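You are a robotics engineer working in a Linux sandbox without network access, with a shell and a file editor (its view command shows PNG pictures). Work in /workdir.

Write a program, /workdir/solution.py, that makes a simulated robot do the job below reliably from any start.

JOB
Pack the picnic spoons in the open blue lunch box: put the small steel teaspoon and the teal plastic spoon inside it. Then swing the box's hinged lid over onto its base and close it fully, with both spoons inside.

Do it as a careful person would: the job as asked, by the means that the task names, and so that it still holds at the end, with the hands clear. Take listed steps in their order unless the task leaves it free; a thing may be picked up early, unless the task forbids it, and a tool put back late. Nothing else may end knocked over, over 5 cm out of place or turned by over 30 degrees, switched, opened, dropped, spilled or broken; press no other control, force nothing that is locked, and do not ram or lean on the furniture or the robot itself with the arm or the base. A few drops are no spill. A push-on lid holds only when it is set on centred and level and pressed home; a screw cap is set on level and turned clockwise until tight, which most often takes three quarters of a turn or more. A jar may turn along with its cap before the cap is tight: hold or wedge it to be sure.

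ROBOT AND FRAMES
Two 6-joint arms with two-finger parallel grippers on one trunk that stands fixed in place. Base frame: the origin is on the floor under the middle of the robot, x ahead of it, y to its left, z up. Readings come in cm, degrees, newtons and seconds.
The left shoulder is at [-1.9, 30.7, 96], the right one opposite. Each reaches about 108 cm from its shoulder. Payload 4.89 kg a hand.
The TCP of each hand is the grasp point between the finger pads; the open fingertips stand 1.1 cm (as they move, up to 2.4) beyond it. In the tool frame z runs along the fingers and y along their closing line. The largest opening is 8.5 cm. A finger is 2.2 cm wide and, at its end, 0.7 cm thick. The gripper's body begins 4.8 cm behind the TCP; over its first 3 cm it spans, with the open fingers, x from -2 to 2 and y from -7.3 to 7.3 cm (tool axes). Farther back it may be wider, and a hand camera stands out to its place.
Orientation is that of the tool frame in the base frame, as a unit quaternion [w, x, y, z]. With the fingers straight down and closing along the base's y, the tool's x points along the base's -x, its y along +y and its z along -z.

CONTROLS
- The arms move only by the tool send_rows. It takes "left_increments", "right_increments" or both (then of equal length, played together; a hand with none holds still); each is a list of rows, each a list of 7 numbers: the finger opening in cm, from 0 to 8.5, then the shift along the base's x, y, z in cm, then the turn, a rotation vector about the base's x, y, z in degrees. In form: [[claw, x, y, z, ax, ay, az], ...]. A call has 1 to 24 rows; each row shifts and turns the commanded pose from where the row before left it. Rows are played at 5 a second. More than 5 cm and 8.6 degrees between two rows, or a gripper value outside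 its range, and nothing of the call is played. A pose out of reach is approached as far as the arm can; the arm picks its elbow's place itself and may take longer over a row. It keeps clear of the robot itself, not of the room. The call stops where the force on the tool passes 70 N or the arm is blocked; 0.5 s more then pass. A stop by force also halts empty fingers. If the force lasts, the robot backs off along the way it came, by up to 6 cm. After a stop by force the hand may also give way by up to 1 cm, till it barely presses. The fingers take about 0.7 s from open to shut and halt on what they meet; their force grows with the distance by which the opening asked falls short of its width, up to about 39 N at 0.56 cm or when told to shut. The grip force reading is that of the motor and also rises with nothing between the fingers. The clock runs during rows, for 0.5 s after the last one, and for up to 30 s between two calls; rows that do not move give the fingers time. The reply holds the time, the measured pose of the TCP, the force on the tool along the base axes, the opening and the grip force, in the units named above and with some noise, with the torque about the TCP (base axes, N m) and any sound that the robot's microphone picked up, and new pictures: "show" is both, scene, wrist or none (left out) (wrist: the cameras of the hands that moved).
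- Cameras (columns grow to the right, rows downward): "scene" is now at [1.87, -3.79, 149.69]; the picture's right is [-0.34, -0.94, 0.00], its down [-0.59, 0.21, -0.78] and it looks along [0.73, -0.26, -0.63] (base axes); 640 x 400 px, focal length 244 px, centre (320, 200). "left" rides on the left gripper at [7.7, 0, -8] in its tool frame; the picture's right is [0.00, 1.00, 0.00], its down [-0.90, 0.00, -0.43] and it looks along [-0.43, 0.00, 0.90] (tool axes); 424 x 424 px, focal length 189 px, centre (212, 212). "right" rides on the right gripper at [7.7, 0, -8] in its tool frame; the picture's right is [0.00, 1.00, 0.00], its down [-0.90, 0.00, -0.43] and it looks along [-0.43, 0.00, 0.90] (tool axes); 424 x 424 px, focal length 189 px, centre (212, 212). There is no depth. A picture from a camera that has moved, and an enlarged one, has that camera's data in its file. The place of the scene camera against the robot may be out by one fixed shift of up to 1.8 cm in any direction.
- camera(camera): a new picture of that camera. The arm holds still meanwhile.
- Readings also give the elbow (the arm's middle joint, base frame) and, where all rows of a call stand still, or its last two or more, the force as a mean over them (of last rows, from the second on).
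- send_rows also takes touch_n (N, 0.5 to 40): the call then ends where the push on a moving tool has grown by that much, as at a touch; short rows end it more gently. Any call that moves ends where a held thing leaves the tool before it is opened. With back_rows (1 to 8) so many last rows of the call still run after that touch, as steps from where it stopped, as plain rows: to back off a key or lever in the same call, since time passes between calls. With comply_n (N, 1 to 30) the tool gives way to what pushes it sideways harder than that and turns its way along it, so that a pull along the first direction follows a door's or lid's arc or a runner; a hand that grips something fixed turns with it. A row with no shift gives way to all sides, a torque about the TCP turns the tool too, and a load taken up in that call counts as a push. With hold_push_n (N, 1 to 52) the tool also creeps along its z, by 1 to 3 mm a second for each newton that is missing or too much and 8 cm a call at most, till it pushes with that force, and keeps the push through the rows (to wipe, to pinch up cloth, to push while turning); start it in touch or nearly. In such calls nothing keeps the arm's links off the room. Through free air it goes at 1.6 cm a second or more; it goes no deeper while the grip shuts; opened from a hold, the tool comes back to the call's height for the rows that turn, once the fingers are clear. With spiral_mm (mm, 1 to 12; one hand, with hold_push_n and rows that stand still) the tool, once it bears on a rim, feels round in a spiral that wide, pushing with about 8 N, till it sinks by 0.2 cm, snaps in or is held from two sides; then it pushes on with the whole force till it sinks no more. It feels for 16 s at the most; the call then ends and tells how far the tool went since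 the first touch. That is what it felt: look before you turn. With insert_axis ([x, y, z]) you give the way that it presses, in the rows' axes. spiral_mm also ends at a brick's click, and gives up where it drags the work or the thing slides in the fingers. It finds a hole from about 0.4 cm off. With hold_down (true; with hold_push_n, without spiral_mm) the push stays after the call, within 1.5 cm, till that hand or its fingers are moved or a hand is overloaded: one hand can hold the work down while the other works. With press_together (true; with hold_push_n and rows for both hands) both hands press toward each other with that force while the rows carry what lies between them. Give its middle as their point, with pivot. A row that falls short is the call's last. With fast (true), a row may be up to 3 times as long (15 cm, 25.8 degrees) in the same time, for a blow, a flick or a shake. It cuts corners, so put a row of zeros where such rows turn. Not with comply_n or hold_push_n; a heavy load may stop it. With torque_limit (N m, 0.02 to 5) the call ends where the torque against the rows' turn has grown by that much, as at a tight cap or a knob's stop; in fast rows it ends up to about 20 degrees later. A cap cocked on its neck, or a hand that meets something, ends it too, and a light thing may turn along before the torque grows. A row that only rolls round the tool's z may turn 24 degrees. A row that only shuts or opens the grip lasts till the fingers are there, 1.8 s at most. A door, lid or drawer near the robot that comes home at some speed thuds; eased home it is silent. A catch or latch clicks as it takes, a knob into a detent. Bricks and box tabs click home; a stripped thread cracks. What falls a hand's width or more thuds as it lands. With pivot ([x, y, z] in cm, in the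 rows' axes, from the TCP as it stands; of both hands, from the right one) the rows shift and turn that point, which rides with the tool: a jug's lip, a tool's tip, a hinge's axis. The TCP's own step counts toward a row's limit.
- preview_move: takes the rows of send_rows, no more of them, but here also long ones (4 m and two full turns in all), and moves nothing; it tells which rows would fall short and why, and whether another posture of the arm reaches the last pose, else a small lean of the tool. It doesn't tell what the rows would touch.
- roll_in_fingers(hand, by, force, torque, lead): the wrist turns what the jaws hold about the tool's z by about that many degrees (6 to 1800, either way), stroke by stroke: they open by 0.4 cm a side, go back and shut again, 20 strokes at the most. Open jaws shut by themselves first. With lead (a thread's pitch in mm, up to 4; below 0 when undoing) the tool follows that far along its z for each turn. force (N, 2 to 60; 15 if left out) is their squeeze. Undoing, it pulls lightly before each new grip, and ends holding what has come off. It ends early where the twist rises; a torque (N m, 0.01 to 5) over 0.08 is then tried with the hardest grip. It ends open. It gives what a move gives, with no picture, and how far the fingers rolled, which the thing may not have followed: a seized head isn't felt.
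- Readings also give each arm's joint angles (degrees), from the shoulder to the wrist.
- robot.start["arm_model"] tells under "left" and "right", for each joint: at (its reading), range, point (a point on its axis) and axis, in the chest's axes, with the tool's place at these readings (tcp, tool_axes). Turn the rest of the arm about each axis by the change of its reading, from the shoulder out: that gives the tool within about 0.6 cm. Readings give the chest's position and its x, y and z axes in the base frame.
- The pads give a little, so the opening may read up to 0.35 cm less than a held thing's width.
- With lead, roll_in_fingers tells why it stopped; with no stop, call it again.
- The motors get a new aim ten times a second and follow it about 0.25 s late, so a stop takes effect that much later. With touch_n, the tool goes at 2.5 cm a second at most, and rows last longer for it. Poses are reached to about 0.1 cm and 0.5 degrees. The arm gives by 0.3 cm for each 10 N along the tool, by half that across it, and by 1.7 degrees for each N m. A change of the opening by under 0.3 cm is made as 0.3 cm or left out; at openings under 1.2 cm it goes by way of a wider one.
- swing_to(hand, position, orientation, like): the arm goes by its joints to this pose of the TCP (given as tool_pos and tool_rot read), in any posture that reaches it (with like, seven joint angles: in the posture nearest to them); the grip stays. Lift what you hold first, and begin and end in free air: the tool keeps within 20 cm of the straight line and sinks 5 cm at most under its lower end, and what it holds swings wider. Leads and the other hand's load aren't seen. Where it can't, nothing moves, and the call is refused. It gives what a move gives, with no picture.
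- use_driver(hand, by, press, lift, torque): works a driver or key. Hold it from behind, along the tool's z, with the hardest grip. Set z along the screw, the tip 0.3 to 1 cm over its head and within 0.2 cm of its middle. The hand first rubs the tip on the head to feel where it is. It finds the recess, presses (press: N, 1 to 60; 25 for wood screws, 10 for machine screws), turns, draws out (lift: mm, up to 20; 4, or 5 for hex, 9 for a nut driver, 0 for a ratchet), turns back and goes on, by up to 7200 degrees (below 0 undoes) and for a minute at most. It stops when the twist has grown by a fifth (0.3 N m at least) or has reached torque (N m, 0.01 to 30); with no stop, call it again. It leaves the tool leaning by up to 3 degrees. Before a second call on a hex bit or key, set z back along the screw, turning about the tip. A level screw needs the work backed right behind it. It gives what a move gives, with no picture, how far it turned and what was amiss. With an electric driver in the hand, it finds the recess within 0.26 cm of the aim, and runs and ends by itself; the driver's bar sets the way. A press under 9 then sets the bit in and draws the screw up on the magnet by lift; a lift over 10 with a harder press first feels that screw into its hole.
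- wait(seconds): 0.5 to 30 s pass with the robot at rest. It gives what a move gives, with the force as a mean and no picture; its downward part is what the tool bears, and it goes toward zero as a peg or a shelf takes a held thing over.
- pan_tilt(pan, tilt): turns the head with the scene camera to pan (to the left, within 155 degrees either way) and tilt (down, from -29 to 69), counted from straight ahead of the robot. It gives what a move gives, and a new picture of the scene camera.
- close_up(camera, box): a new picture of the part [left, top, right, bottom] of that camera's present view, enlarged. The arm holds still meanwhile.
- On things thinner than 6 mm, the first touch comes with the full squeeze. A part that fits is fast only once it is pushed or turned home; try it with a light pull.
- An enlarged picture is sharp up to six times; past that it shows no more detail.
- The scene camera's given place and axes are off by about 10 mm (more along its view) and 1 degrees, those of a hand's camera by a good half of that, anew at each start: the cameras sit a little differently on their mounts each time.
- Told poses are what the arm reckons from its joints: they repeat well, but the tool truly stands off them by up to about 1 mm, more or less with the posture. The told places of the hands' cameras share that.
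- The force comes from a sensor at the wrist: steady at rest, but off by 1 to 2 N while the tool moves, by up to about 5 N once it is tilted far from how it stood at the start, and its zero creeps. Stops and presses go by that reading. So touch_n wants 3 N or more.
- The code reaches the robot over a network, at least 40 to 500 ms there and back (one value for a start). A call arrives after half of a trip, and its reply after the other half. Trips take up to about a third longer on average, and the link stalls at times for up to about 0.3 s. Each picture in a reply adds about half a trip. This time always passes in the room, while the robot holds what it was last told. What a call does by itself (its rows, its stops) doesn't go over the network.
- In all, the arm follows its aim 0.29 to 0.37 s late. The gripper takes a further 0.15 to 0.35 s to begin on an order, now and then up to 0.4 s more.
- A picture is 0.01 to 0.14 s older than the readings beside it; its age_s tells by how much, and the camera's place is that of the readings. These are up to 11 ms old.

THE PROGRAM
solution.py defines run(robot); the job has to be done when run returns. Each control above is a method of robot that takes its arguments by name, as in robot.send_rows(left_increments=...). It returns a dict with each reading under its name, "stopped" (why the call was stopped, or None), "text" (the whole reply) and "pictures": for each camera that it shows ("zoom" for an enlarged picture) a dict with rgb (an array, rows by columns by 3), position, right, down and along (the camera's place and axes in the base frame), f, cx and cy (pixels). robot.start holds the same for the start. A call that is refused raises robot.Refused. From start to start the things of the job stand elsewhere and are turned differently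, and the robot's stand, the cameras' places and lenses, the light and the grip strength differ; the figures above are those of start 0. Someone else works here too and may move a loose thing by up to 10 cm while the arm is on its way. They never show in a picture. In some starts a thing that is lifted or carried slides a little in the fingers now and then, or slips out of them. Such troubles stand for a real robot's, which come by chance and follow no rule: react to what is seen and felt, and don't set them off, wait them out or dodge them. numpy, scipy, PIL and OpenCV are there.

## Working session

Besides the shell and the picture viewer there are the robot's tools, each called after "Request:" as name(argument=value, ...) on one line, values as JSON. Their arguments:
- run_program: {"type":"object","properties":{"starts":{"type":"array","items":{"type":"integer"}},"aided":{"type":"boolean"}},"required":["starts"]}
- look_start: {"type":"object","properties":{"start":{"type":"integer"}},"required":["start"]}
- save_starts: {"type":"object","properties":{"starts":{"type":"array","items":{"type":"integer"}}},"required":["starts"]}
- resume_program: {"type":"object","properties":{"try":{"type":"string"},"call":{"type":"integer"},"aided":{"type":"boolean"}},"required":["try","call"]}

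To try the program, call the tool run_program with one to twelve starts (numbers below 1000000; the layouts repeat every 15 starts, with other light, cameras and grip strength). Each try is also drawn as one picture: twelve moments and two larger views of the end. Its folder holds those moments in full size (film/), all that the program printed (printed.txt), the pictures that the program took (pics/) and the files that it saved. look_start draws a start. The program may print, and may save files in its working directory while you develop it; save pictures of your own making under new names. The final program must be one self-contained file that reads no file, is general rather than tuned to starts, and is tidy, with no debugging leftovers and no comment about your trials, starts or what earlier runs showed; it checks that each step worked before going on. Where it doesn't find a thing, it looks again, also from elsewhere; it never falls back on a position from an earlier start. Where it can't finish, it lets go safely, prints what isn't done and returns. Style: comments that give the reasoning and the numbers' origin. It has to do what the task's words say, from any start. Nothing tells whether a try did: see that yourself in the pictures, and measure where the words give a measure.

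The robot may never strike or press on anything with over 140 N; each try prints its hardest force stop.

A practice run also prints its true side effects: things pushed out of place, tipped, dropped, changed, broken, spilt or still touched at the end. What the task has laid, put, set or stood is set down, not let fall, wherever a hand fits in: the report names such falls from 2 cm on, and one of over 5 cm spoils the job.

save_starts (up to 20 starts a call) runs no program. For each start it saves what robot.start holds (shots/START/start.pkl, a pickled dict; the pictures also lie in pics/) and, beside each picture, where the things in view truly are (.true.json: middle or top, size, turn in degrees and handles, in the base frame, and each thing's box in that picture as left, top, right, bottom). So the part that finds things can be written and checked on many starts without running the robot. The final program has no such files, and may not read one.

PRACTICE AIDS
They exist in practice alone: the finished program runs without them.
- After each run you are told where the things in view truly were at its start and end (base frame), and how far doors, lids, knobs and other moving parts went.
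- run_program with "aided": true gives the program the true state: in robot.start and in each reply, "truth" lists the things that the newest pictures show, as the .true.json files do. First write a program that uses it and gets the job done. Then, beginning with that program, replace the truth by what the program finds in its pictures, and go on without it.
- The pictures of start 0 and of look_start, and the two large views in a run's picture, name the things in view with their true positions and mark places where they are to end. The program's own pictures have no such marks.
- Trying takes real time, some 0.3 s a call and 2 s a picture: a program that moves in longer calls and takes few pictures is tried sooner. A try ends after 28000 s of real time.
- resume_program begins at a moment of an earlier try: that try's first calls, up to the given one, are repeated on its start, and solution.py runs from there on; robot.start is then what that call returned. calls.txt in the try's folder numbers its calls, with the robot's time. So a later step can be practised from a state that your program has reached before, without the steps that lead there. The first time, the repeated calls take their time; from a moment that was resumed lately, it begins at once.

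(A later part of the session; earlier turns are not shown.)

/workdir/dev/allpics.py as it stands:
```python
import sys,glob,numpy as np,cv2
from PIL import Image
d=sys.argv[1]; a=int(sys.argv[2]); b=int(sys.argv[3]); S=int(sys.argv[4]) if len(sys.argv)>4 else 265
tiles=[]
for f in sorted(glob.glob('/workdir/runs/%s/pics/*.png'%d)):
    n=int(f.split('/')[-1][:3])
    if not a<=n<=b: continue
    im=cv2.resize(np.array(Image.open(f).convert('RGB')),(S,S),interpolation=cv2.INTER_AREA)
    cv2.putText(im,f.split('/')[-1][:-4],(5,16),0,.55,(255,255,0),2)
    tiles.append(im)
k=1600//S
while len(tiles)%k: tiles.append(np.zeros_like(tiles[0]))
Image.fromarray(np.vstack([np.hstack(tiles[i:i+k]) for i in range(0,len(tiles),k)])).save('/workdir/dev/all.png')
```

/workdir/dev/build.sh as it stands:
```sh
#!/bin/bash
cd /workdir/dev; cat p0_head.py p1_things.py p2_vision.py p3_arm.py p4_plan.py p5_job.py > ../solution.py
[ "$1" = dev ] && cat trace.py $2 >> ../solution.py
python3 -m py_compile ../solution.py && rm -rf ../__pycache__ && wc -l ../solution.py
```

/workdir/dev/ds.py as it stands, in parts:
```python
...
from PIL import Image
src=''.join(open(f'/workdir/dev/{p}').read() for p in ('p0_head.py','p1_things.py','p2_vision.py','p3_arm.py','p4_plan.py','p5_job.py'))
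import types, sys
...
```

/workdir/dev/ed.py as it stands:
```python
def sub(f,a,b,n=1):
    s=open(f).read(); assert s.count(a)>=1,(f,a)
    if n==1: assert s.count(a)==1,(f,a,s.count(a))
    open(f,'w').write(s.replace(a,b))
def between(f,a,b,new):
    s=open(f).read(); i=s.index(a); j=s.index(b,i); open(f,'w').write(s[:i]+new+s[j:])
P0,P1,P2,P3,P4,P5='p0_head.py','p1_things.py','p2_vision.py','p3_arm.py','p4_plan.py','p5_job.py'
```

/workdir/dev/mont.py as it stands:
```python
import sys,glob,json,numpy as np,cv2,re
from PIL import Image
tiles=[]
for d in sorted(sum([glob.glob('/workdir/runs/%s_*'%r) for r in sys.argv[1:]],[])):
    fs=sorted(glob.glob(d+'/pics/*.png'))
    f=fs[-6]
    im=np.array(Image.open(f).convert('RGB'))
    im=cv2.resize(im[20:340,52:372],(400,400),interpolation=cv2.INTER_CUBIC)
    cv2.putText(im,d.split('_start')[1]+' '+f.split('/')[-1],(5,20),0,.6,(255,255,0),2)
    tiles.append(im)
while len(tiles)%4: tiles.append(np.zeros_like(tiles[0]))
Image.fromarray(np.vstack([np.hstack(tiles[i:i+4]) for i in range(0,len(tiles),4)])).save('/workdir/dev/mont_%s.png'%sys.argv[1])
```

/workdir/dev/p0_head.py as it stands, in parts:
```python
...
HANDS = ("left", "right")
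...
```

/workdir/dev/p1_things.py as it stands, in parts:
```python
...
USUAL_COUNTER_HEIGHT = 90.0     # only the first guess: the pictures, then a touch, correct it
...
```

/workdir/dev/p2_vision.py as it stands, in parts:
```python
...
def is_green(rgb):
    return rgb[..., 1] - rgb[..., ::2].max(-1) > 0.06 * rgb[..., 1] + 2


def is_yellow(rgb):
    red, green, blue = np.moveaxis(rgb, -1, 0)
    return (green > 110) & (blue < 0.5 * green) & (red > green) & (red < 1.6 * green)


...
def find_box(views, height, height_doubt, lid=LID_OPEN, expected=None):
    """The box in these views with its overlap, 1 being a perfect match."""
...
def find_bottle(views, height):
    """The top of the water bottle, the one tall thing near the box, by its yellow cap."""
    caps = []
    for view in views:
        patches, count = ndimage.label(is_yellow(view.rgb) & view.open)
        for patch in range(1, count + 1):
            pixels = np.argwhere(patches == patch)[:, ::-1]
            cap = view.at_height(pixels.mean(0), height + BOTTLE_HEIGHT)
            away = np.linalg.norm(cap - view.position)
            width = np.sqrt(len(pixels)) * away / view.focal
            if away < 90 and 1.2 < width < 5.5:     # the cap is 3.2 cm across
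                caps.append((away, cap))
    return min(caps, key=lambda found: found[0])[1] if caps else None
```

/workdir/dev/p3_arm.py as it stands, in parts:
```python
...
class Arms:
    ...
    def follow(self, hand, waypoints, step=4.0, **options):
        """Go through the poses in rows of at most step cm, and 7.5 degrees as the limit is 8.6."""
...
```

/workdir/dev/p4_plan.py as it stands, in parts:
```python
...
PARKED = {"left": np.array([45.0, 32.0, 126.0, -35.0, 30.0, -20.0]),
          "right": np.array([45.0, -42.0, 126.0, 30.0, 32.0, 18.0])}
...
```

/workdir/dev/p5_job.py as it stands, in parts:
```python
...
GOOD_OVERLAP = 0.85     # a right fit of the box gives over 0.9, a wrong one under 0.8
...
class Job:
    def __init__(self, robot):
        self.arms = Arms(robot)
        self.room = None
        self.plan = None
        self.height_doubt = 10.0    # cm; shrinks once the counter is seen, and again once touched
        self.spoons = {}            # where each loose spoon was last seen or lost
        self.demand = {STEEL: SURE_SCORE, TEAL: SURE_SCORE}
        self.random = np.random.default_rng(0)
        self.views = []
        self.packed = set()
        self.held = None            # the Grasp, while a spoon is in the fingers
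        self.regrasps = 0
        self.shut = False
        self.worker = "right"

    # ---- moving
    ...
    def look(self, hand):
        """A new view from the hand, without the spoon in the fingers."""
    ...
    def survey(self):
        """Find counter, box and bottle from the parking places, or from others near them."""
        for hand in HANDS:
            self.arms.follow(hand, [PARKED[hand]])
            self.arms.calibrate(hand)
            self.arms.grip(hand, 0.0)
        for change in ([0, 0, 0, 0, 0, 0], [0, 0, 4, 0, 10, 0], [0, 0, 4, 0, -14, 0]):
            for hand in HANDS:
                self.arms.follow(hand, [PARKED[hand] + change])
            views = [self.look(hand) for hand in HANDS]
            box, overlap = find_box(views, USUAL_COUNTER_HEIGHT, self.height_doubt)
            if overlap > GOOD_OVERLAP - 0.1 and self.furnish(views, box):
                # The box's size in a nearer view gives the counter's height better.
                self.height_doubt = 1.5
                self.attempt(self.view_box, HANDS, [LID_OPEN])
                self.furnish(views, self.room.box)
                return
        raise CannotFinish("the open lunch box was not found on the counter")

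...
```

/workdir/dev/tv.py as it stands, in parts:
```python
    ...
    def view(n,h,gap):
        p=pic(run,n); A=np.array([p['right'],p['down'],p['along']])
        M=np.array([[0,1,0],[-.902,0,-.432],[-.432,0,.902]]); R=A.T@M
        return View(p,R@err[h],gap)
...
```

```bash
cd /workdir/dev; cat > e.py <<'EOF'
from ed import *
sub(P2,"> 0.06 * rgb[..., 1] + 2","> 0.07 * rgb[..., 1] + 2")
sub(P2,"ndimage.label(is_yellow(view.rgb) & view.open)","ndimage.label(is_yellow(view.rgb))")
between(P5,"        for change in ([0, 0, 0, 0, 0, 0]","            if overlap > GOOD_OVERLAP - 0.1",'''        views = []
        for rise, yaw, lean in ((0, 0, 0), (4, 0, 10), (4, 0, -14), (8, 25, 10), (8, -25, 10)):
            for hand in HANDS:
                self.arms.follow(hand, [PARKED[hand] + [0, 0, rise, yaw, lean, 0]])
            views += [self.look(hand) for hand in HANDS]
            box, overlap = find_box(views[-2:], USUAL_COUNTER_HEIGHT, self.height_doubt)
''')
EOF
python e.py; ls ../runs/*/views.pkl | wc -l; (time python t12.py '02[0-5]_*,03*' 1 F) 2>&1 | cut -c1-120 > new_steel.txt; cp p2_vision.py /tmp/p2new.py; cp bak5/p2_vision.py p2_vision.py; python t12.py '02[0-5]_*,03*' 1 F 2>&1 | cut -c1-120 > old_steel.txt; cp /tmp/p2new.py p2_vision.py; cat old_steel.txt; echo; cat new_steel.txt
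```

```text
94
Traceback (most recent call last):
  File "/workdir/dev/t12.py", line 36, in <module>
    D=[r for p in sys.argv[1].split(',') for r in pick(p,int(sys.argv[2]))]; FALSE='F' in sys.argv; KIND=S.TEAL if 'teal
                                                  ~~~~^^^^^^^^^^^^^^^^^^^^
  File "/workdir/dev/t12.py", line 16, in pick
    for r in load(pattern):
             ~~~~^^^^^^^^^
  File "/workdir/dev/ds.py", line 56, in load
    def load(pattern): return [r for d in sorted(glob.glob('/workdir/runs/'+pattern)) for r in load_run(d)]
                                                                                               ~~~~~~~~^^^
  File "/workdir/dev/ds.py", line 19, in load_run
    L=open(d+'/trace.txt').read().split('\n')
      ~~~~^^^^^^^^^^^^^^^^
FileNotFoundError: [Errno 2] No such file or directory: '/workdir/runs/030_start118/trace.txt'

Traceback (most recent call last):
  File "/workdir/dev/t12.py", line 36, in <module>
    D=[r for p in sys.argv[1].split(',') for r in pick(p,int(sys.argv[2]))]; FALSE='F' in sys.argv; KIND=S.TEAL if 'teal
                                                  ~~~~^^^^^^^^^^^^^^^^^^^^
  File "/workdir/dev/t12.py", line 16, in pick
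    for r in load(pattern):
             ~~~~^^^^^^^^^
  File "/workdir/dev/ds.py", line 56, in load
    def load(pattern): return [r for d in sorted(glob.glob('/workdir/runs/'+pattern)) for r in load_run(d)]
                                                                                               ~~~~~~~~^^^
  File "/workdir/dev/ds.py", line 19, in load_run
    L=open(d+'/trace.txt').read().split('\n')
      ~~~~^^^^^^^^^^^^^^^^
FileNotFoundError: [Errno 2] No such file or directory: '/workdir/runs/030_start118/trace.txt'

real	0m1.974s
user	0m1.049s
sys	0m0.836s
```

```bash
cd /workdir/dev; python - <<'EOF'
from ed import *
sub('ds.py',"    L=open(d+'/trace.txt')","    if not os.path.exists(d+'/trace.txt'): return []\n    L=open(d+'/trace.txt')")
sub('ds.py',"open(f'/workdir/dev/{p}')","open(f'/workdir/dev/{os.environ.get(\"V\",\".\")}/{p}')")
EOF
export OMP_NUM_THREADS=1 OPENBLAS_NUM_THREADS=1
(time python t12.py '02[0-5]_*,03*' 2 F) 2>&1 | cut -c1-120 > new_steel.txt; V=bak5 python t12.py '02[0-5]_*,03*' 2 F 2>&1 | cut -c1-120 > old_steel.txt; cat old_steel.txt; echo; cat new_steel.txt
```

```text
Still running in the background as job /tmp/bash_jobs.1000/27f5d0107c05 (pid 5986).
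```

```bash
cat /tmp/bash_jobs.1000/27f5d0107c05/stdout
```

```text
303
out 78 median 0.9 wrongly tilted 0
   0.34 start8 30 45 [2.7 0.  0. ] -9 0
   0.49 start131 51 50 [-0.7  0.4  0. ] -2 0
   0.59 start52 15 53 [0.4 0.1 0. ] 1 0
   0.62 start42 61 43 [-0.3 -0.2  0. ] 0 0
in 82 median 0.99 wrongly tilted 0
   0.49 start42 163 43 [-0.6 -0.2  0. ] 178 0
   0.67 start40 160 42 [-0.6 -0.5  0. ] 4 0
   0.68 start40 135 50 [-0.2  0.2  0. ] 3 0
   0.7 start42 150 39 [ 0.3 -0.2  0. ] -2 0
by 20 median 0.86 wrongly tilted 0
   0.73 start49 75 28 [0.4 1.4 0. ] 3 0
   0.73 start10 17 27 [ 0.3 -0.5  0. ] 1 0
   0.74 start64 27 28 [0.2 0.  0. ] 3 0
   0.76 start49 105 27 [-0.  0.  0.] 4 0
   0.77 start64 17 23 [0.1 0.2 0. ] 4 0
   0.8 start40 15 51 [0. 0. 0.] -5 0
   0.8 start14 15 46 [0.5 0.1 0. ] 0 0
   0.8 start124 17 27 [ 0.3 -0.2  0. ] 4 0
lean 2 median 0.915 wrongly tilted 
   0.91 start2 69 28 [ 0.2 -0.2  0.6] 0 36
   0.92 start13 94 24 [ 0.1  0.1 -0.1] -1 21
F 303 median 0.20999999344348907 wrongly tilted 
   0.84 start13 94 24 [ 70.2 -11. ] [5.1 7.4] 25
   0.69 start48 56 27 [ 73.4 -29.1] [-5.9 -9. ] 44
   0.68 start39 12 47 [ 60.8 -15.1] [ -5.2 -15.8] 0
   0.55 start130 12 44 [ 75.8 -26.8] [6.8 6.5] 0
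   0.51 start42 89 57 [113.    4.4] [-31.1   8.9] 0
   0.5 start42 139 62 [110.3   4.7] [-29.9   6.4] 0
   0.5 start42 216 57 [110.8   4.5] [-30.1   7. ] 0
   0.49 start40 140 37 [ 66.4 -14.9] [ 0.2 -7.1] 20

303
out 78 median 0.9 wrongly tilted 0
   0.34 start8 30 45 [2.7 0.  0. ] -9 0
   0.49 start131 51 50 [-0.7  0.4  0. ] -2 0
   0.59 start52 15 53 [0.4 0.1 0. ] 1 0
   0.62 start42 61 43 [-0.3 -0.2  0. ] 0 0
in 82 median 0.99 wrongly tilted 0
   0.49 start42 163 43 [-0.6 -0.2  0. ] 178 0
   0.67 start40 160 42 [-0.6 -0.5  0. ] 4 0
   0.68 start40 135 50 [-0.2  0.2  0. ] 3 0
   0.7 start42 150 39 [ 0.3 -0.2  0. ] -1 0
by 20 median 0.86 wrongly tilted 0
   0.73 start49 75 28 [0.4 1.4 0. ] 3 0
   0.73 start10 17 27 [ 0.3 -0.5  0. ] 1 0
   0.74 start64 27 28 [0.2 0.  0. ] 3 0
   0.76 start49 105 27 [-0.  0.  0.] 4 0
   0.77 start64 17 23 [0.1 0.2 0. ] 4 0
   0.8 start40 15 51 [0. 0. 0.] -5 0
   0.8 start14 15 46 [0.5 0.1 0. ] 0 0
   0.8 start124 17 27 [ 0.3 -0.2  0. ] 4 0
lean 2 median 0.915 wrongly tilted 
   0.91 start2 69 28 [ 0.2 -0.2  0.6] 0 36
   0.92 start13 94 24 [ 0.1  0.1 -0.1] -1 21
F 303 median 0.20000000298023224 wrongly tilted 
   0.83 start13 94 24 [ 70.2 -11. ] [5.1 7.4] 25
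   0.68 start39 12 47 [ 60.8 -15.1] [ -5.2 -15.8] 0
   0.67 start48 56 27 [ 73.4 -29.3] [-5.9 -9.2] 44
   0.56 start130 12 43 [ 75.2 -26.5] [6.8 5.8] 0
   0.5 start42 139 62 [110.3   4.7] [-29.9   6.4] 0
   0.5 start42 216 57 [110.8   4.5] [-30.1   7. ] 0
   0.49 start40 140 37 [ 66.4 -14.9] [ 0.2 -7.1] 20
   0.48 start64 86 34 [99.8 -6.4] [-8.2  6. ] 0

real	5m15.933s
user	10m16.171s
sys	0m0.834s
```

```bash
cd /workdir/dev; export OMP_NUM_THREADS=1 OPENBLAS_NUM_THREADS=1; tail -n +21 t37.py; V=bak5 python t37.py | tail -8; echo; python t37.py | tail -8; python mont.py 034; ./build.sh; awk 'length>100' ../solution.py
```

```text
f=lambda x:' '.join([x[0],x[1]]+['%.2f'%y for y in x[2:]])
print(len(R),'cols: sat b/g minsat minb/g maxb/g box1% box50%')
for k,s in ((3,1),(3,-1),(2,1),(7,1)):
    print('--',k,s); [print(f(x)) for x in sorted([x for x in R if np.isfinite(x[k])],key=lambda x:s*x[k])[:4]]
032_start132 left 0.44 1.14 0.44 1.14 1.14 1.63 1.85
025_start8 right 0.44 1.15 0.37 1.13 1.17 1.64 1.77
023_start1 right 0.45 1.16 0.45 1.16 1.16 1.69 1.84
-- 7 1
033_start52 left 0.62 1.18 0.46 1.16 1.20 1.54 1.66
033_start114 left 0.66 1.19 0.56 1.16 1.21 1.56 1.71
023_start10 right 0.60 1.17 0.48 1.16 1.24 1.56 1.77
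011_start9 left 0.67 1.19 0.62 1.19 1.22 1.56 1.70

032_start132 left 0.44 1.13 0.44 1.13 1.13 1.62 1.86
025_start8 right 0.45 1.16 0.37 1.13 1.17 1.67 1.81
023_start1 right 0.45 1.16 0.45 1.16 1.16 1.68 1.84
-- 7 1
023_start10 right 0.60 1.18 0.48 1.16 1.20 1.54 1.75
033_start52 left 0.62 1.19 0.45 1.16 1.20 1.55 1.68
013_start29 right 0.51 1.18 0.45 1.14 1.19 1.56 1.72
011_start9 left 0.67 1.19 0.62 1.18 1.19 1.56 1.70
1851 ../solution.py
```

View /workdir/dev/mont_034.png

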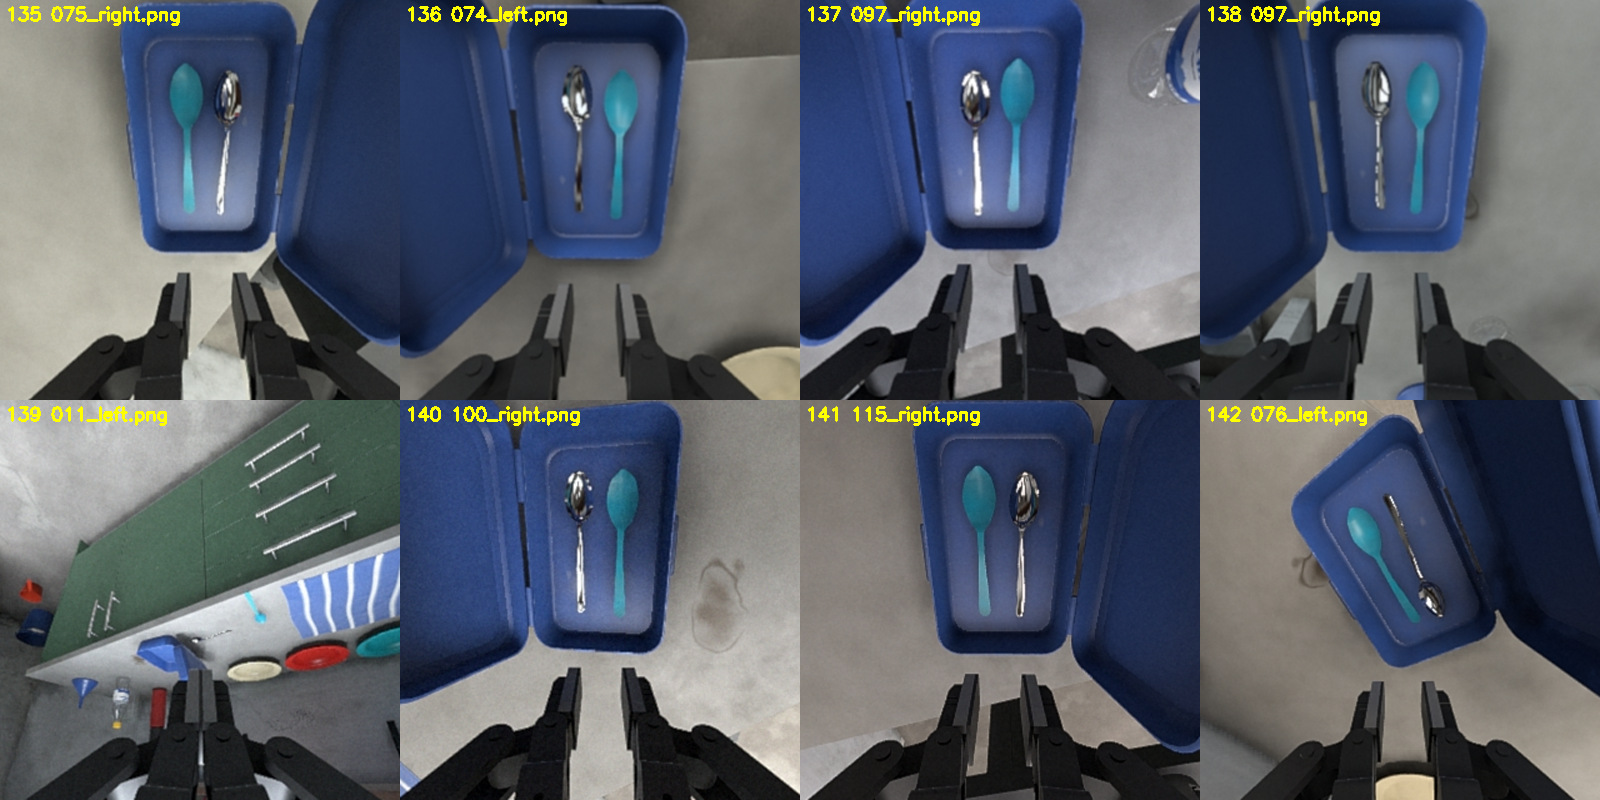

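Request:
run_program(starts=[143,144,145,146,147,148,149,154])

```text
start 143: the program ran to its end; ended at 174 s after 91 calls; force stops 0; side effects: none; picture: runs/035_start143/film.png
truly, at the start (base frame, cm): teaspoon middle [70.2, 3.4, 91.7], turned -56.0 degrees; lunch box top [64.9, -26.1, 91.4], turned 142.0 degrees; teal plastic spoon middle [66.5, 14.1, 91.7], turned -180.0 degrees; lunch box lid middle [58.0, -34.9, 102.0], turned to 105.0 degrees (shut 0.0, open 105.0)
truly, at the end (base frame, cm): lunch box lid middle [65.0, -25.9, 97.7], turned to -0.0 degrees (shut 0.0, open 105.0); lid middle [79.4, -47.6, 112.0], turned 179.0 degrees; lunch box middle [64.9, -26.2, 93.1], turned 142.0 degrees; water bottle middle [79.4, -47.6, 101.6], turned 179.0 degrees
truly, parts that move: lunch box lid turns from 0 (shut) to 105 (open) degrees: 105 at the start, -0 to 105 on the way, -0 at the end; top dish cupboard drawer slides from 0 (shut) to 475 (open) mm: 0 at the start, 0 to 0 on the way, 0 at the end; second dish cupboard drawer slides from 0 (shut) to 475 (open) mm: 0 at the start, 0 to 0 on the way, 0 at the end; left dish cupboard cupboard door turns from 0 (shut) to 94 (open) degrees: 0 at the start, 0 to 0 on the way, 0 at the end
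Trying again: the fingers missed the steel teaspoon.
Done: both spoons are in the lunch box and its lid is latched.

start 144: the program ran to its end; ended at 297 s after 114 calls; force stops 0; side effects: none; picture: runs/035_start144/film.png
truly, at the start (base frame, cm): teaspoon middle [68.1, 11.3, 91.7], turned 45.0 degrees; lunch box top [75.8, -8.1, 91.4], turned 43.0 degrees; teal plastic spoon middle [81.6, 19.5, 91.7], turned -67.0 degrees; lunch box lid middle [68.2, 0.1, 102.0], turned to 105.0 degrees (shut 0.0, open 105.0)
truly, at the end (base frame, cm): lunch box lid middle [75.9, -8.3, 97.7], turned to -0.0 degrees (shut 0.0, open 105.0)
truly, parts that move: lunch box lid turns from 0 (shut) to 105 (open) degrees: 105 at the start, -0 to 105 on the way, -0 at the end; left dish cupboard cupboard door turns from 0 (shut) to 94 (open) degrees: 0 at the start, 0 to 0 on the way, 0 at the end; top dish cupboard drawer slides from 0 (shut) to 475 (open) mm: 0 at the start, 0 to 0 on the way, 0 at the end; second dish cupboard drawer slides from 0 (shut) to 475 (open) mm: 0 at the start, 0 to 0 on the way, 0 at the end
Trying again: the teal spoon has slid in the fingers.
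Done: both spoons are in the lunch box and its lid is latched.

start 145: the program ran to its end; ended at 275 s after 95 calls; force stops 0; side effects: none; picture: runs/035_start145/film.png
truly, at the start (base frame, cm): teaspoon middle [73.3, 1.9, 91.7], turned 93.0 degrees; lunch box top [72.9, -17.8, 91.4], turned -26.0 degrees; teal plastic spoon middle [69.7, 19.6, 91.7], turned -3.0 degrees; lunch box lid middle [77.9, -7.8, 102.0], turned to 105.0 degrees (shut 0.0, open 105.0); lid middle [82.2, -52.3, 112.0], turned 180.0 degrees; lunch box middle [72.9, -17.8, 93.1], turned -26.0 degrees
truly, at the end (base frame, cm): lunch box lid middle [72.8, -18.0, 97.7], turned to -0.0 degrees (shut 0.0, open 105.0); lid middle [82.2, -52.3, 112.0], turned 180.0 degrees
truly, parts that move: lunch box lid turns from 0 (shut) to 105 (open) degrees: 105 at the start, -0 to 105 on the way, -0 at the end; top dish cupboard drawer slides from 0 (shut) to 475 (open) mm: 0 at the start, 0 to 0 on the way, 0 at the end; second dish cupboard drawer slides from 0 (shut) to 475 (open) mm: 0 at the start, 0 to 0 on the way, 0 at the end; left dish cupboard cupboard door turns from 0 (shut) to 94 (open) degrees: 0 at the start, 0 to 0 on the way, 0 at the end
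Trying again: the fingers missed the steel teaspoon.
Done: both spoons are in the lunch box and its lid is latched.

start 146: the program ran to its end; ended at 237 s after 95 calls; force stops 0; side effects: none; picture: runs/035_start146/film.png
truly, at the start (base frame, cm): teaspoon middle [78.2, 20.5, 91.7], turned -177.0 degrees; lunch box top [73.7, -22.2, 91.4], turned -98.0 degrees; teal plastic spoon middle [64.3, 29.6, 91.7], turned -76.0 degrees; lunch box lid middle [84.8, -23.8, 102.0], turned to 105.0 degrees (shut 0.0, open 105.0)
truly, at the end (base frame, cm): lunch box lid middle [73.4, -22.2, 97.7], turned to -0.0 degrees (shut 0.0, open 105.0)
truly, parts that move: lunch box lid turns from 0 (shut) to 105 (open) degrees: 105 at the start, -0 to 105 on the way, -0 at the end; top dish cupboard drawer slides from 0 (shut) to 475 (open) mm: 0 at the start, 0 to 0 on the way, 0 at the end; second dish cupboard drawer slides from 0 (shut) to 475 (open) mm: 0 at the start, 0 to 0 on the way, 0 at the end; left dish cupboard cupboard door turns from 0 (shut) to 94 (open) degrees: 0 at the start, 0 to 0 on the way, 0 at the end
Done: both spoons are in the lunch box and its lid is latched.

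start 147: the program ran to its end; ended at 294 s after 102 calls; force stops 0; side effects: none; picture: runs/035_start147/film.png
truly, at the start (base frame, cm): teaspoon middle [87.8, 23.4, 91.7], turned -58.0 degrees; lunch box top [89.4, -17.7, 91.4], turned -31.0 degrees; teal plastic spoon middle [81.0, 3.5, 91.7], turned -169.0 degrees; lunch box lid middle [95.1, -8.1, 102.0], turned to 105.0 degrees (shut 0.0, open 105.0)
truly, at the end (base frame, cm): lunch box lid middle [89.3, -17.9, 97.7], turned to -0.0 degrees (shut 0.0, open 105.0)
truly, parts that move: lunch box lid turns from 0 (shut) to 105 (open) degrees: 105 at the start, -0 to 105 on the way, -0 at the end; top dish cupboard drawer slides from 0 (shut) to 475 (open) mm: 0 at the start, 0 to 0 on the way, 0 at the end; second dish cupboard drawer slides from 0 (shut) to 475 (open) mm: 0 at the start, 0 to 0 on the way, 0 at the end; left dish cupboard cupboard door turns from 0 (shut) to 94 (open) degrees: 0 at the start, 0 to 0 on the way, 0 at the end
Done: both spoons are in the lunch box and its lid is latched.

start 148: the program ran to its end; ended at 333 s after 125 calls; force stops 0; side effects: none; picture: runs/035_start148/film.png
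truly, at the start (base frame, cm): teaspoon middle [58.9, 14.5, 91.7], turned -93.0 degrees; lunch box top [79.1, -9.7, 91.4], turned -137.0 degrees; teal plastic spoon middle [65.8, 30.6, 91.7], turned -80.0 degrees; lunch box lid middle [86.7, -17.8, 102.0], turned to 105.0 degrees (shut 0.0, open 105.0)
truly, at the end (base frame, cm): lunch box lid middle [78.9, -9.5, 97.7], turned to -0.0 degrees (shut 0.0, open 105.0); lid middle [82.4, -32.3, 112.0], turned 179.0 degrees
truly, parts that move: lunch box lid turns from 0 (shut) to 105 (open) degrees: 105 at the start, -0 to 105 on the way, -0 at the end; left dish cupboard cupboard door turns from 0 (shut) to 94 (open) degrees: 0 at the start, 0 to 0 on the way, 0 at the end; top dish cupboard drawer slides from 0 (shut) to 475 (open) mm: 0 at the start, 0 to 0 on the way, 0 at the end; second dish cupboard drawer slides from 0 (shut) to 475 (open) mm: 0 at the start, 0 to 0 on the way, 0 at the end
Trying again: the steel teaspoon has slid in the fingers.
Done: both spoons are in the lunch box and its lid is latched.

start 149: the program ran to its end; ended at 195 s after 83 calls; force stops 0; side effects: none; picture: runs/035_start149/film.png
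truly, at the start (base frame, cm): teaspoon middle [70.3, 2.6, 91.7], turned -16.0 degrees; lunch box top [66.0, -15.4, 91.4], turned -65.0 degrees; teal plastic spoon middle [74.3, 15.5, 91.7], turned -150.0 degrees; lunch box lid middle [76.1, -10.6, 102.0], turned to 105.0 degrees (shut 0.0, open 105.0); lunch box middle [66.0, -15.4, 93.1], turned -65.0 degrees; lid middle [79.4, -55.9, 112.0], turned 177.0 degrees
truly, at the end (base frame, cm): lunch box lid middle [65.9, -15.5, 97.7], turned to -0.0 degrees (shut 0.0, open 105.0); lid middle [79.4, -55.9, 112.0], turned 177.0 degrees
truly, parts that move: lunch box lid turns from 0 (shut) to 105 (open) degrees: 105 at the start, -0 to 105 on the way, -0 at the end; top dish cupboard drawer slides from 0 (shut) to 475 (open) mm: 0 at the start, 0 to 0 on the way, 0 at the end; second dish cupboard drawer slides from 0 (shut) to 475 (open) mm: 0 at the start, 0 to 0 on the way, 0 at the end; left dish cupboard cupboard door turns from 0 (shut) to 94 (open) degrees: 0 at the start, 0 to 0 on the way, 0 at the end
Done: both spoons are in the lunch box and its lid is latched.

start 154: the program ran to its end; ended at 383 s after 125 calls; force stops 0; side effects: none; picture: runs/035_start154/film.png
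truly, at the start (base frame, cm): teaspoon middle [91.9, 4.1, 91.7], turned -105.0 degrees; lunch box top [92.3, -13.2, 91.4], turned -11.0 degrees; teal plastic spoon middle [87.1, 21.3, 91.6], turned -6.0 degrees; lunch box lid middle [94.4, -2.3, 102.0], turned to 105.0 degrees (shut 0.0, open 105.0)
truly, at the end (base frame, cm): lunch box lid middle [92.2, -13.5, 97.7], turned to -0.0 degrees (shut 0.0, open 105.0)
truly, parts that move: lunch box lid turns from 0 (shut) to 105 (open) degrees: 105 at the start, -0 to 105 on the way, -0 at the end; top dish cupboard drawer slides from 0 (shut) to 475 (open) mm: 0 at the start, 0 to 0 on the way, 0 at the end; second dish cupboard drawer slides from 0 (shut) to 475 (open) mm: 0 at the start, 0 to 0 on the way, 0 at the end; left dish cupboard cupboard door turns from 0 (shut) to 94 (open) degrees: 0 at the start, 0 to 0 on the way, 0 at the end
Done: both spoons are in the lunch box and its lid is latched.
```

```bash
cd /workdir/dev; mkdir -p bak6; cp p?_*.py bak6/; cp ../solution.py bak6/solution_v3.py; python mont.py 035
```

```text
(no output)
```

View /workdir/dev/mont_035.png

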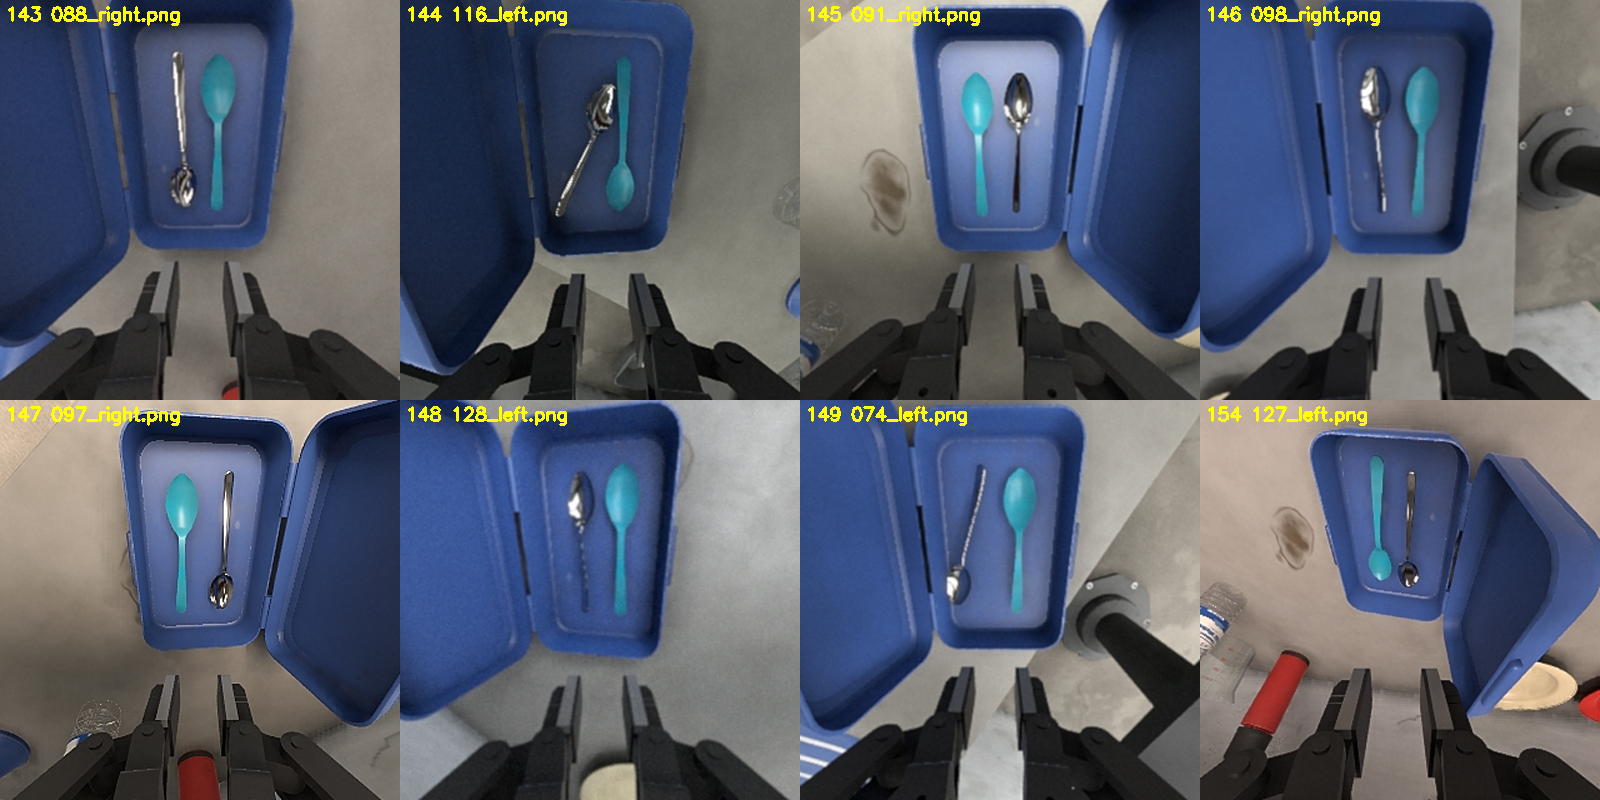

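Request:
run_program(starts=[150,151,152,153,155,156,157,158,159,160,161,162])

```text
start 150: the program ran to its end; ended at 544 s after 199 calls; force stops 0; side effects: none; picture: runs/036_start150/film.png
truly, at the start (base frame, cm): teaspoon middle [73.6, -5.1, 91.7], turned -99.0 degrees; lunch box top [69.8, -27.3, 91.4], turned 123.0 degrees; teal plastic spoon middle [58.9, 21.0, 91.7], turned -127.0 degrees; lunch box lid middle [60.4, -33.3, 102.0], turned to 105.0 degrees (shut 0.0, open 105.0); lunch box middle [69.8, -27.3, 93.1], turned 123.0 degrees; lid middle [82.7, -44.5, 112.0], turned -177.0 degrees
truly, at the end (base frame, cm): lunch box lid middle [69.9, -27.2, 97.7], turned to -0.0 degrees (shut 0.0, open 105.0); lid middle [82.7, -44.5, 112.0], turned -177.0 degrees; lunch box middle [69.7, -27.3, 93.1], turned 123.0 degrees
truly, parts that move: lunch box lid turns from 0 (shut) to 105 (open) degrees: 105 at the start, 0 to 105 on the way, -0 at the end; top dish cupboard drawer slides from 0 (shut) to 475 (open) mm: 0 at the start, 0 to 0 on the way, 0 at the end; second dish cupboard drawer slides from 0 (shut) to 475 (open) mm: 0 at the start, 0 to 0 on the way, 0 at the end; left dish cupboard cupboard door turns from 0 (shut) to 94 (open) degrees: 0 at the start, 0 to 0 on the way, 0 at the end
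Trying again: the teal spoon slipped out of the fingers.
Trying again: the steel teaspoon slipped out of the fingers.
Trying again: the fingers missed the steel teaspoon.
Trying again: the fingers missed the steel teaspoon.
Trying again: the fingers missed the steel teaspoon.
Trying again: the fingers missed the steel teaspoon.
Trying again: the steel teaspoon slipped out of the fingers.
Done: both spoons are in the lunch box and its lid is latched.

start 151: the program ran to its end; ended at 139 s after 76 calls; force stops 0; side effects: none; picture: runs/036_start151/film.png
truly, at the start (base frame, cm): teaspoon middle [69.4, 21.5, 91.7], turned -175.0 degrees; lunch box top [65.9, -5.2, 91.4], turned -176.0 degrees; teal plastic spoon middle [72.2, 30.4, 91.7], turned -179.0 degrees; lunch box lid middle [66.7, -16.4, 102.0], turned to 105.0 degrees (shut 0.0, open 105.0)
truly, at the end (base frame, cm): teal plastic spoon middle [65.9, -3.3, 92.1], turned -177.0 degrees; lunch box lid middle [65.9, -5.0, 97.7], turned to -0.0 degrees (shut 0.0, open 105.0)
truly, parts that move: lunch box lid turns from 0 (shut) to 105 (open) degrees: 105 at the start, -0 to 105 on the way, -0 at the end; top dish cupboard drawer slides from 0 (shut) to 475 (open) mm: 0 at the start, 0 to 0 on the way, 0 at the end; second dish cupboard drawer slides from 0 (shut) to 475 (open) mm: 0 at the start, 0 to 0 on the way, 0 at the end; left dish cupboard cupboard door turns from 0 (shut) to 94 (open) degrees: 0 at the start, 0 to 0 on the way, 0 at the end
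Done: both spoons are in the lunch box and its lid is latched.

start 152: the program ran to its end; ended at 266 s after 113 calls; force stops 0; side effects: none; picture: runs/036_start152/film.png
truly, at the start (base frame, cm): teaspoon middle [58.4, 6.5, 91.7], turned -42.0 degrees; lunch box top [80.9, -24.5, 91.4], turned -23.0 degrees; teal plastic spoon middle [64.2, 28.6, 91.7], turned -168.0 degrees; lunch box lid middle [85.3, -14.2, 102.0], turned to 105.0 degrees (shut 0.0, open 105.0)
truly, at the end (base frame, cm): lunch box lid middle [80.6, -24.5, 97.7], turned to -0.0 degrees (shut 0.0, open 105.0); lid middle [81.0, -41.4, 112.0], turned -178.0 degrees; water bottle middle [81.0, -41.4, 101.6], turned -178.0 degrees
truly, parts that move: lunch box lid turns from 0 (shut) to 105 (open) degrees: 105 at the start, -0 to 105 on the way, -0 at the end; top dish cupboard drawer slides from 0 (shut) to 475 (open) mm: 0 at the start, 0 to 0 on the way, 0 at the end; left dish cupboard cupboard door turns from 0 (shut) to 94 (open) degrees: 0 at the start, 0 to 0 on the way, 0 at the end; second dish cupboard drawer slides from 0 (shut) to 475 (open) mm: 0 at the start, 0 to 0 on the way, 0 at the end
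Trying again: the fingers missed the steel teaspoon.
Done: both spoons are in the lunch box and its lid is latched.

start 153: the program ran to its end; ended at 312 s after 137 calls; force stops 0; side effects: none; picture: runs/036_start153/film.png
truly, at the start (base frame, cm): teaspoon middle [72.7, 8.2, 91.7], turned 64.0 degrees; teal plastic spoon middle [81.9, 22.9, 91.7], turned -140.0 degrees; lunch box lid middle [66.2, -21.5, 102.0], turned to 105.0 degrees (shut 0.0, open 105.0)
truly, at the end (base frame, cm): lunch box lid middle [77.3, -19.0, 97.7], turned to -0.0 degrees (shut 0.0, open 105.0)
truly, parts that move: lunch box lid turns from 0 (shut) to 105 (open) degrees: 105 at the start, -0 to 105 on the way, -0 at the end; top dish cupboard drawer slides from 0 (shut) to 475 (open) mm: 0 at the start, 0 to 0 on the way, 0 at the end; left dish cupboard cupboard door turns from 0 (shut) to 94 (open) degrees: 0 at the start, 0 to 0 on the way, 0 at the end; second dish cupboard drawer slides from 0 (shut) to 475 (open) mm: 0 at the start, 0 to 0 on the way, 0 at the end
Trying again: the steel teaspoon slipped out of the fingers.
Trying again: the fingers missed the teal spoon.
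Trying again: the teal spoon slipped out of the fingers.
Done: both spoons are in the lunch box and its lid is latched.

start 155: the program ran to its end; ended at 390 s after 151 calls; force stops 0; side effects: none; picture: runs/036_start155/film.png
truly, at the start (base frame, cm): teaspoon middle [78.4, 6.6, 91.7], turned -37.0 degrees; lunch box top [89.5, -17.3, 91.4], turned -35.0 degrees; teal plastic spoon middle [69.0, 22.3, 91.7], turned 165.0 degrees; lunch box lid middle [96.0, -8.2, 102.0], turned to 105.0 degrees (shut 0.0, open 105.0)
truly, at the end (base frame, cm): lunch box lid middle [89.4, -17.5, 97.7], turned to -0.0 degrees (shut 0.0, open 105.0)
truly, parts that move: lunch box lid turns from 0 (shut) to 105 (open) degrees: 105 at the start, -0 to 105 on the way, -0 at the end; top dish cupboard drawer slides from 0 (shut) to 475 (open) mm: 0 at the start, 0 to 0 on the way, 0 at the end; second dish cupboard drawer slides from 0 (shut) to 475 (open) mm: 0 at the start, 0 to 0 on the way, 0 at the end
Trying again: the teal spoon slipped out of the fingers.
Trying again: the teal spoon slipped out of the fingers.
Trying again: the teal spoon has slid in the fingers.
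Trying again: the teal spoon slipped out of the fingers.
Done: both spoons are in the lunch box and its lid is latched.

start 156: the program ran to its end; ended at 260 s after 114 calls; force stops 0; side effects: none; picture: runs/036_start156/film.png
truly, at the start (base frame, cm): teaspoon middle [59.4, 10.7, 91.7], turned -20.0 degrees; lunch box top [74.3, -16.2, 91.4], turned 165.0 degrees; teal plastic spoon middle [74.1, 13.6, 91.7], turned -62.0 degrees; lunch box lid middle [71.5, -27.0, 102.0], turned to 105.0 degrees (shut 0.0, open 105.0); lid middle [81.8, -44.0, 112.0], turned -177.0 degrees; lunch box middle [74.3, -16.2, 93.1], turned 165.0 degrees
truly, at the end (base frame, cm): lunch box lid middle [74.4, -16.0, 97.7], turned to -0.0 degrees (shut 0.0, open 105.0); lid middle [81.8, -44.0, 112.0], turned -177.0 degrees
truly, parts that move: lunch box lid turns from 0 (shut) to 105 (open) degrees: 105 at the start, 0 to 105 on the way, -0 at the end; top dish cupboard drawer slides from 0 (shut) to 475 (open) mm: 0 at the start, 0 to 0 on the way, 0 at the end; second dish cupboard drawer slides from 0 (shut) to 475 (open) mm: 0 at the start, 0 to 0 on the way, 0 at the end; left dish cupboard cupboard door turns from 0 (shut) to 94 (open) degrees: 0 at the start, 0 to 0 on the way, 0 at the end
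Trying again: the steel teaspoon slipped out of the fingers.
Trying again: the teal spoon slipped out of the fingers.
Done: both spoons are in the lunch box and its lid is latched.

start 157: the program ran to its end; ended at 167 s after 83 calls; force stops 0; side effects: none; picture: runs/036_start157/film.png
truly, at the start (base frame, cm): teaspoon middle [81.8, 1.3, 91.7], turned 166.0 degrees; lunch box top [71.3, -19.0, 91.4], turned 64.0 degrees; teal plastic spoon middle [72.5, 22.3, 91.7], turned 107.0 degrees; lunch box lid middle [61.3, -14.0, 102.0], turned to 105.0 degrees (shut 0.0, open 105.0); lunch box middle [71.3, -19.0, 93.1], turned 64.0 degrees
truly, at the end (base frame, cm): lunch box lid middle [71.5, -19.1, 97.7], turned to -0.0 degrees (shut 0.0, open 105.0)
truly, parts that move: lunch box lid turns from 0 (shut) to 105 (open) degrees: 105 at the start, -0 to 105 on the way, -0 at the end; top dish cupboard drawer slides from 0 (shut) to 475 (open) mm: 0 at the start, 0 to 0 on the way, 0 at the end; left dish cupboard cupboard door turns from 0 (shut) to 94 (open) degrees: 0 at the start, 0 to 0 on the way, 0 at the end; second dish cupboard drawer slides from 0 (shut) to 475 (open) mm: 0 at the start, 0 to 0 on the way, 0 at the end
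Done: both spoons are in the lunch box and its lid is latched.

start 158: the program ran to its end; ended at 144 s after 79 calls; force stops 0; side effects: none; picture: runs/036_start158/film.png
truly, at the start (base frame, cm): teaspoon middle [70.2, 3.4, 91.7], turned -56.0 degrees; lunch box top [64.9, -26.1, 91.4], turned 142.0 degrees; teal plastic spoon middle [66.5, 14.1, 91.7], turned -180.0 degrees; lunch box lid middle [58.0, -34.9, 102.0], turned to 105.0 degrees (shut 0.0, open 105.0)
truly, at the end (base frame, cm): lunch box lid middle [65.0, -26.0, 97.7], turned to -0.0 degrees (shut 0.0, open 105.0); lid middle [79.4, -47.6, 112.0], turned 179.0 degrees; lunch box middle [64.8, -26.2, 93.1], turned 142.0 degrees; water bottle middle [79.4, -47.6, 101.6], turned 179.0 degrees
truly, parts that move: lunch box lid turns from 0 (shut) to 105 (open) degrees: 105 at the start, -0 to 105 on the way, -0 at the end; top dish cupboard drawer slides from 0 (shut) to 475 (open) mm: 0 at the start, 0 to 0 on the way, 0 at the end; left dish cupboard cupboard door turns from 0 (shut) to 94 (open) degrees: 0 at the start, 0 to 0 on the way, 0 at the end; second dish cupboard drawer slides from 0 (shut) to 475 (open) mm: 0 at the start, 0 to 0 on the way, 0 at the end
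Done: both spoons are in the lunch box and its lid is latched.

start 159: the program ran to its end; ended at 297 s after 109 calls; force stops 0; side effects: none; picture: runs/036_start159/film.png
truly, at the start (base frame, cm): teaspoon middle [68.1, 11.3, 91.7], turned 45.0 degrees; lunch box top [75.8, -8.1, 91.4], turned 43.0 degrees; teal plastic spoon middle [81.6, 19.5, 91.7], turned -67.0 degrees; lunch box lid middle [68.2, 0.1, 102.0], turned to 105.0 degrees (shut 0.0, open 105.0); lunch box middle [75.8, -8.1, 93.1], turned 43.0 degrees
truly, at the end (base frame, cm): lunch box lid middle [76.0, -8.2, 97.7], turned to -0.0 degrees (shut 0.0, open 105.0)
truly, parts that move: lunch box lid turns from 0 (shut) to 105 (open) degrees: 105 at the start, -0 to 105 on the way, -0 at the end; left dish cupboard cupboard door turns from 0 (shut) to 94 (open) degrees: 0 at the start, 0 to 0 on the way, 0 at the end; top dish cupboard drawer slides from 0 (shut) to 475 (open) mm: 0 at the start, 0 to 0 on the way, 0 at the end; second dish cupboard drawer slides from 0 (shut) to 475 (open) mm: 0 at the start, 0 to 0 on the way, 0 at the end
Done: both spoons are in the lunch box and its lid is latched.

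start 160: the program ran to its end; ended at 313 s after 100 calls; force stops 0; side effects: none; picture: runs/036_start160/film.png
truly, at the start (base frame, cm): teaspoon middle [73.3, 1.9, 91.7], turned 93.0 degrees; lunch box top [72.9, -17.8, 91.4], turned -26.0 degrees; teal plastic spoon middle [69.7, 19.6, 91.7], turned -3.0 degrees; lunch box lid middle [77.9, -7.8, 102.0], turned to 105.0 degrees (shut 0.0, open 105.0)
truly, at the end (base frame, cm): lunch box lid middle [72.8, -18.0, 97.7], turned to -0.0 degrees (shut 0.0, open 105.0); lid middle [82.2, -52.3, 112.0], turned 180.0 degrees
truly, parts that move: lunch box lid turns from 0 (shut) to 105 (open) degrees: 105 at the start, -0 to 105 on the way, -0 at the end; top dish cupboard drawer slides from 0 (shut) to 475 (open) mm: 0 at the start, 0 to 0 on the way, 0 at the end; second dish cupboard drawer slides from 0 (shut) to 475 (open) mm: 0 at the start, 0 to 0 on the way, 0 at the end; left dish cupboard cupboard door turns from 0 (shut) to 94 (open) degrees: 0 at the start, 0 to 0 on the way, 0 at the end
Trying again: the teal spoon slipped out of the fingers.
Done: both spoons are in the lunch box and its lid is latched.

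start 161: the program ran to its end; ended at 210 s after 95 calls; force stops 0; side effects: none; picture: runs/036_start161/film.png
truly, at the start (base frame, cm): teaspoon middle [78.2, 20.5, 91.7], turned -177.0 degrees; lunch box top [73.7, -22.2, 91.4], turned -98.0 degrees; teal plastic spoon middle [64.3, 29.6, 91.7], turned -76.0 degrees; lunch box lid middle [84.8, -23.7, 102.0], turned to 105.0 degrees (shut 0.0, open 105.0); lunch box middle [73.7, -22.2, 93.1], turned -98.0 degrees; lid middle [88.3, -35.6, 112.0], turned -177.0 degrees
truly, at the end (base frame, cm): lunch box lid middle [73.5, -22.2, 97.7], turned to -0.0 degrees (shut 0.0, open 105.0)
truly, parts that move: lunch box lid turns from 0 (shut) to 105 (open) degrees: 105 at the start, -0 to 105 on the way, -0 at the end; top dish cupboard drawer slides from 0 (shut) to 475 (open) mm: 0 at the start, 0 to 0 on the way, 0 at the end; second dish cupboard drawer slides from 0 (shut) to 475 (open) mm: 0 at the start, 0 to 0 on the way, 0 at the end
Trying again: the fingers missed the teal spoon.
Done: both spoons are in the lunch box and its lid is latched.

start 162: the program ran to its end; ended at 271 s after 101 calls; force stops 0; side effects: none; picture: runs/036_start162/film.png
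truly, at the start (base frame, cm): teaspoon middle [87.8, 23.4, 91.7], turned -58.0 degrees; lunch box top [89.4, -17.7, 91.4], turned -31.0 degrees; teal plastic spoon middle [81.0, 3.5, 91.7], turned -169.0 degrees; lunch box lid middle [95.1, -8.1, 102.0], turned to 105.0 degrees (shut 0.0, open 105.0)
truly, at the end (base frame, cm): lunch box lid middle [89.3, -17.9, 97.7], turned to -0.0 degrees (shut 0.0, open 105.0)
truly, parts that move: lunch box lid turns from 0 (shut) to 105 (open) degrees: 105 at the start, -0 to 105 on the way, -0 at the end; top dish cupboard drawer slides from 0 (shut) to 475 (open) mm: 0 at the start, 0 to 0 on the way, 0 at the end; second dish cupboard drawer slides from 0 (shut) to 475 (open) mm: 0 at the start, 0 to 0 on the way, 0 at the end; left dish cupboard cupboard door turns from 0 (shut) to 94 (open) degrees: 0 at the start, 0 to 0 on the way, 0 at the end
Done: both spoons are in the lunch box and its lid is latched.
```

```bash
cd /workdir/dev; python mont.py 036; python allpics.py 036_start150 60 190 200
```

```text
(no output)
```

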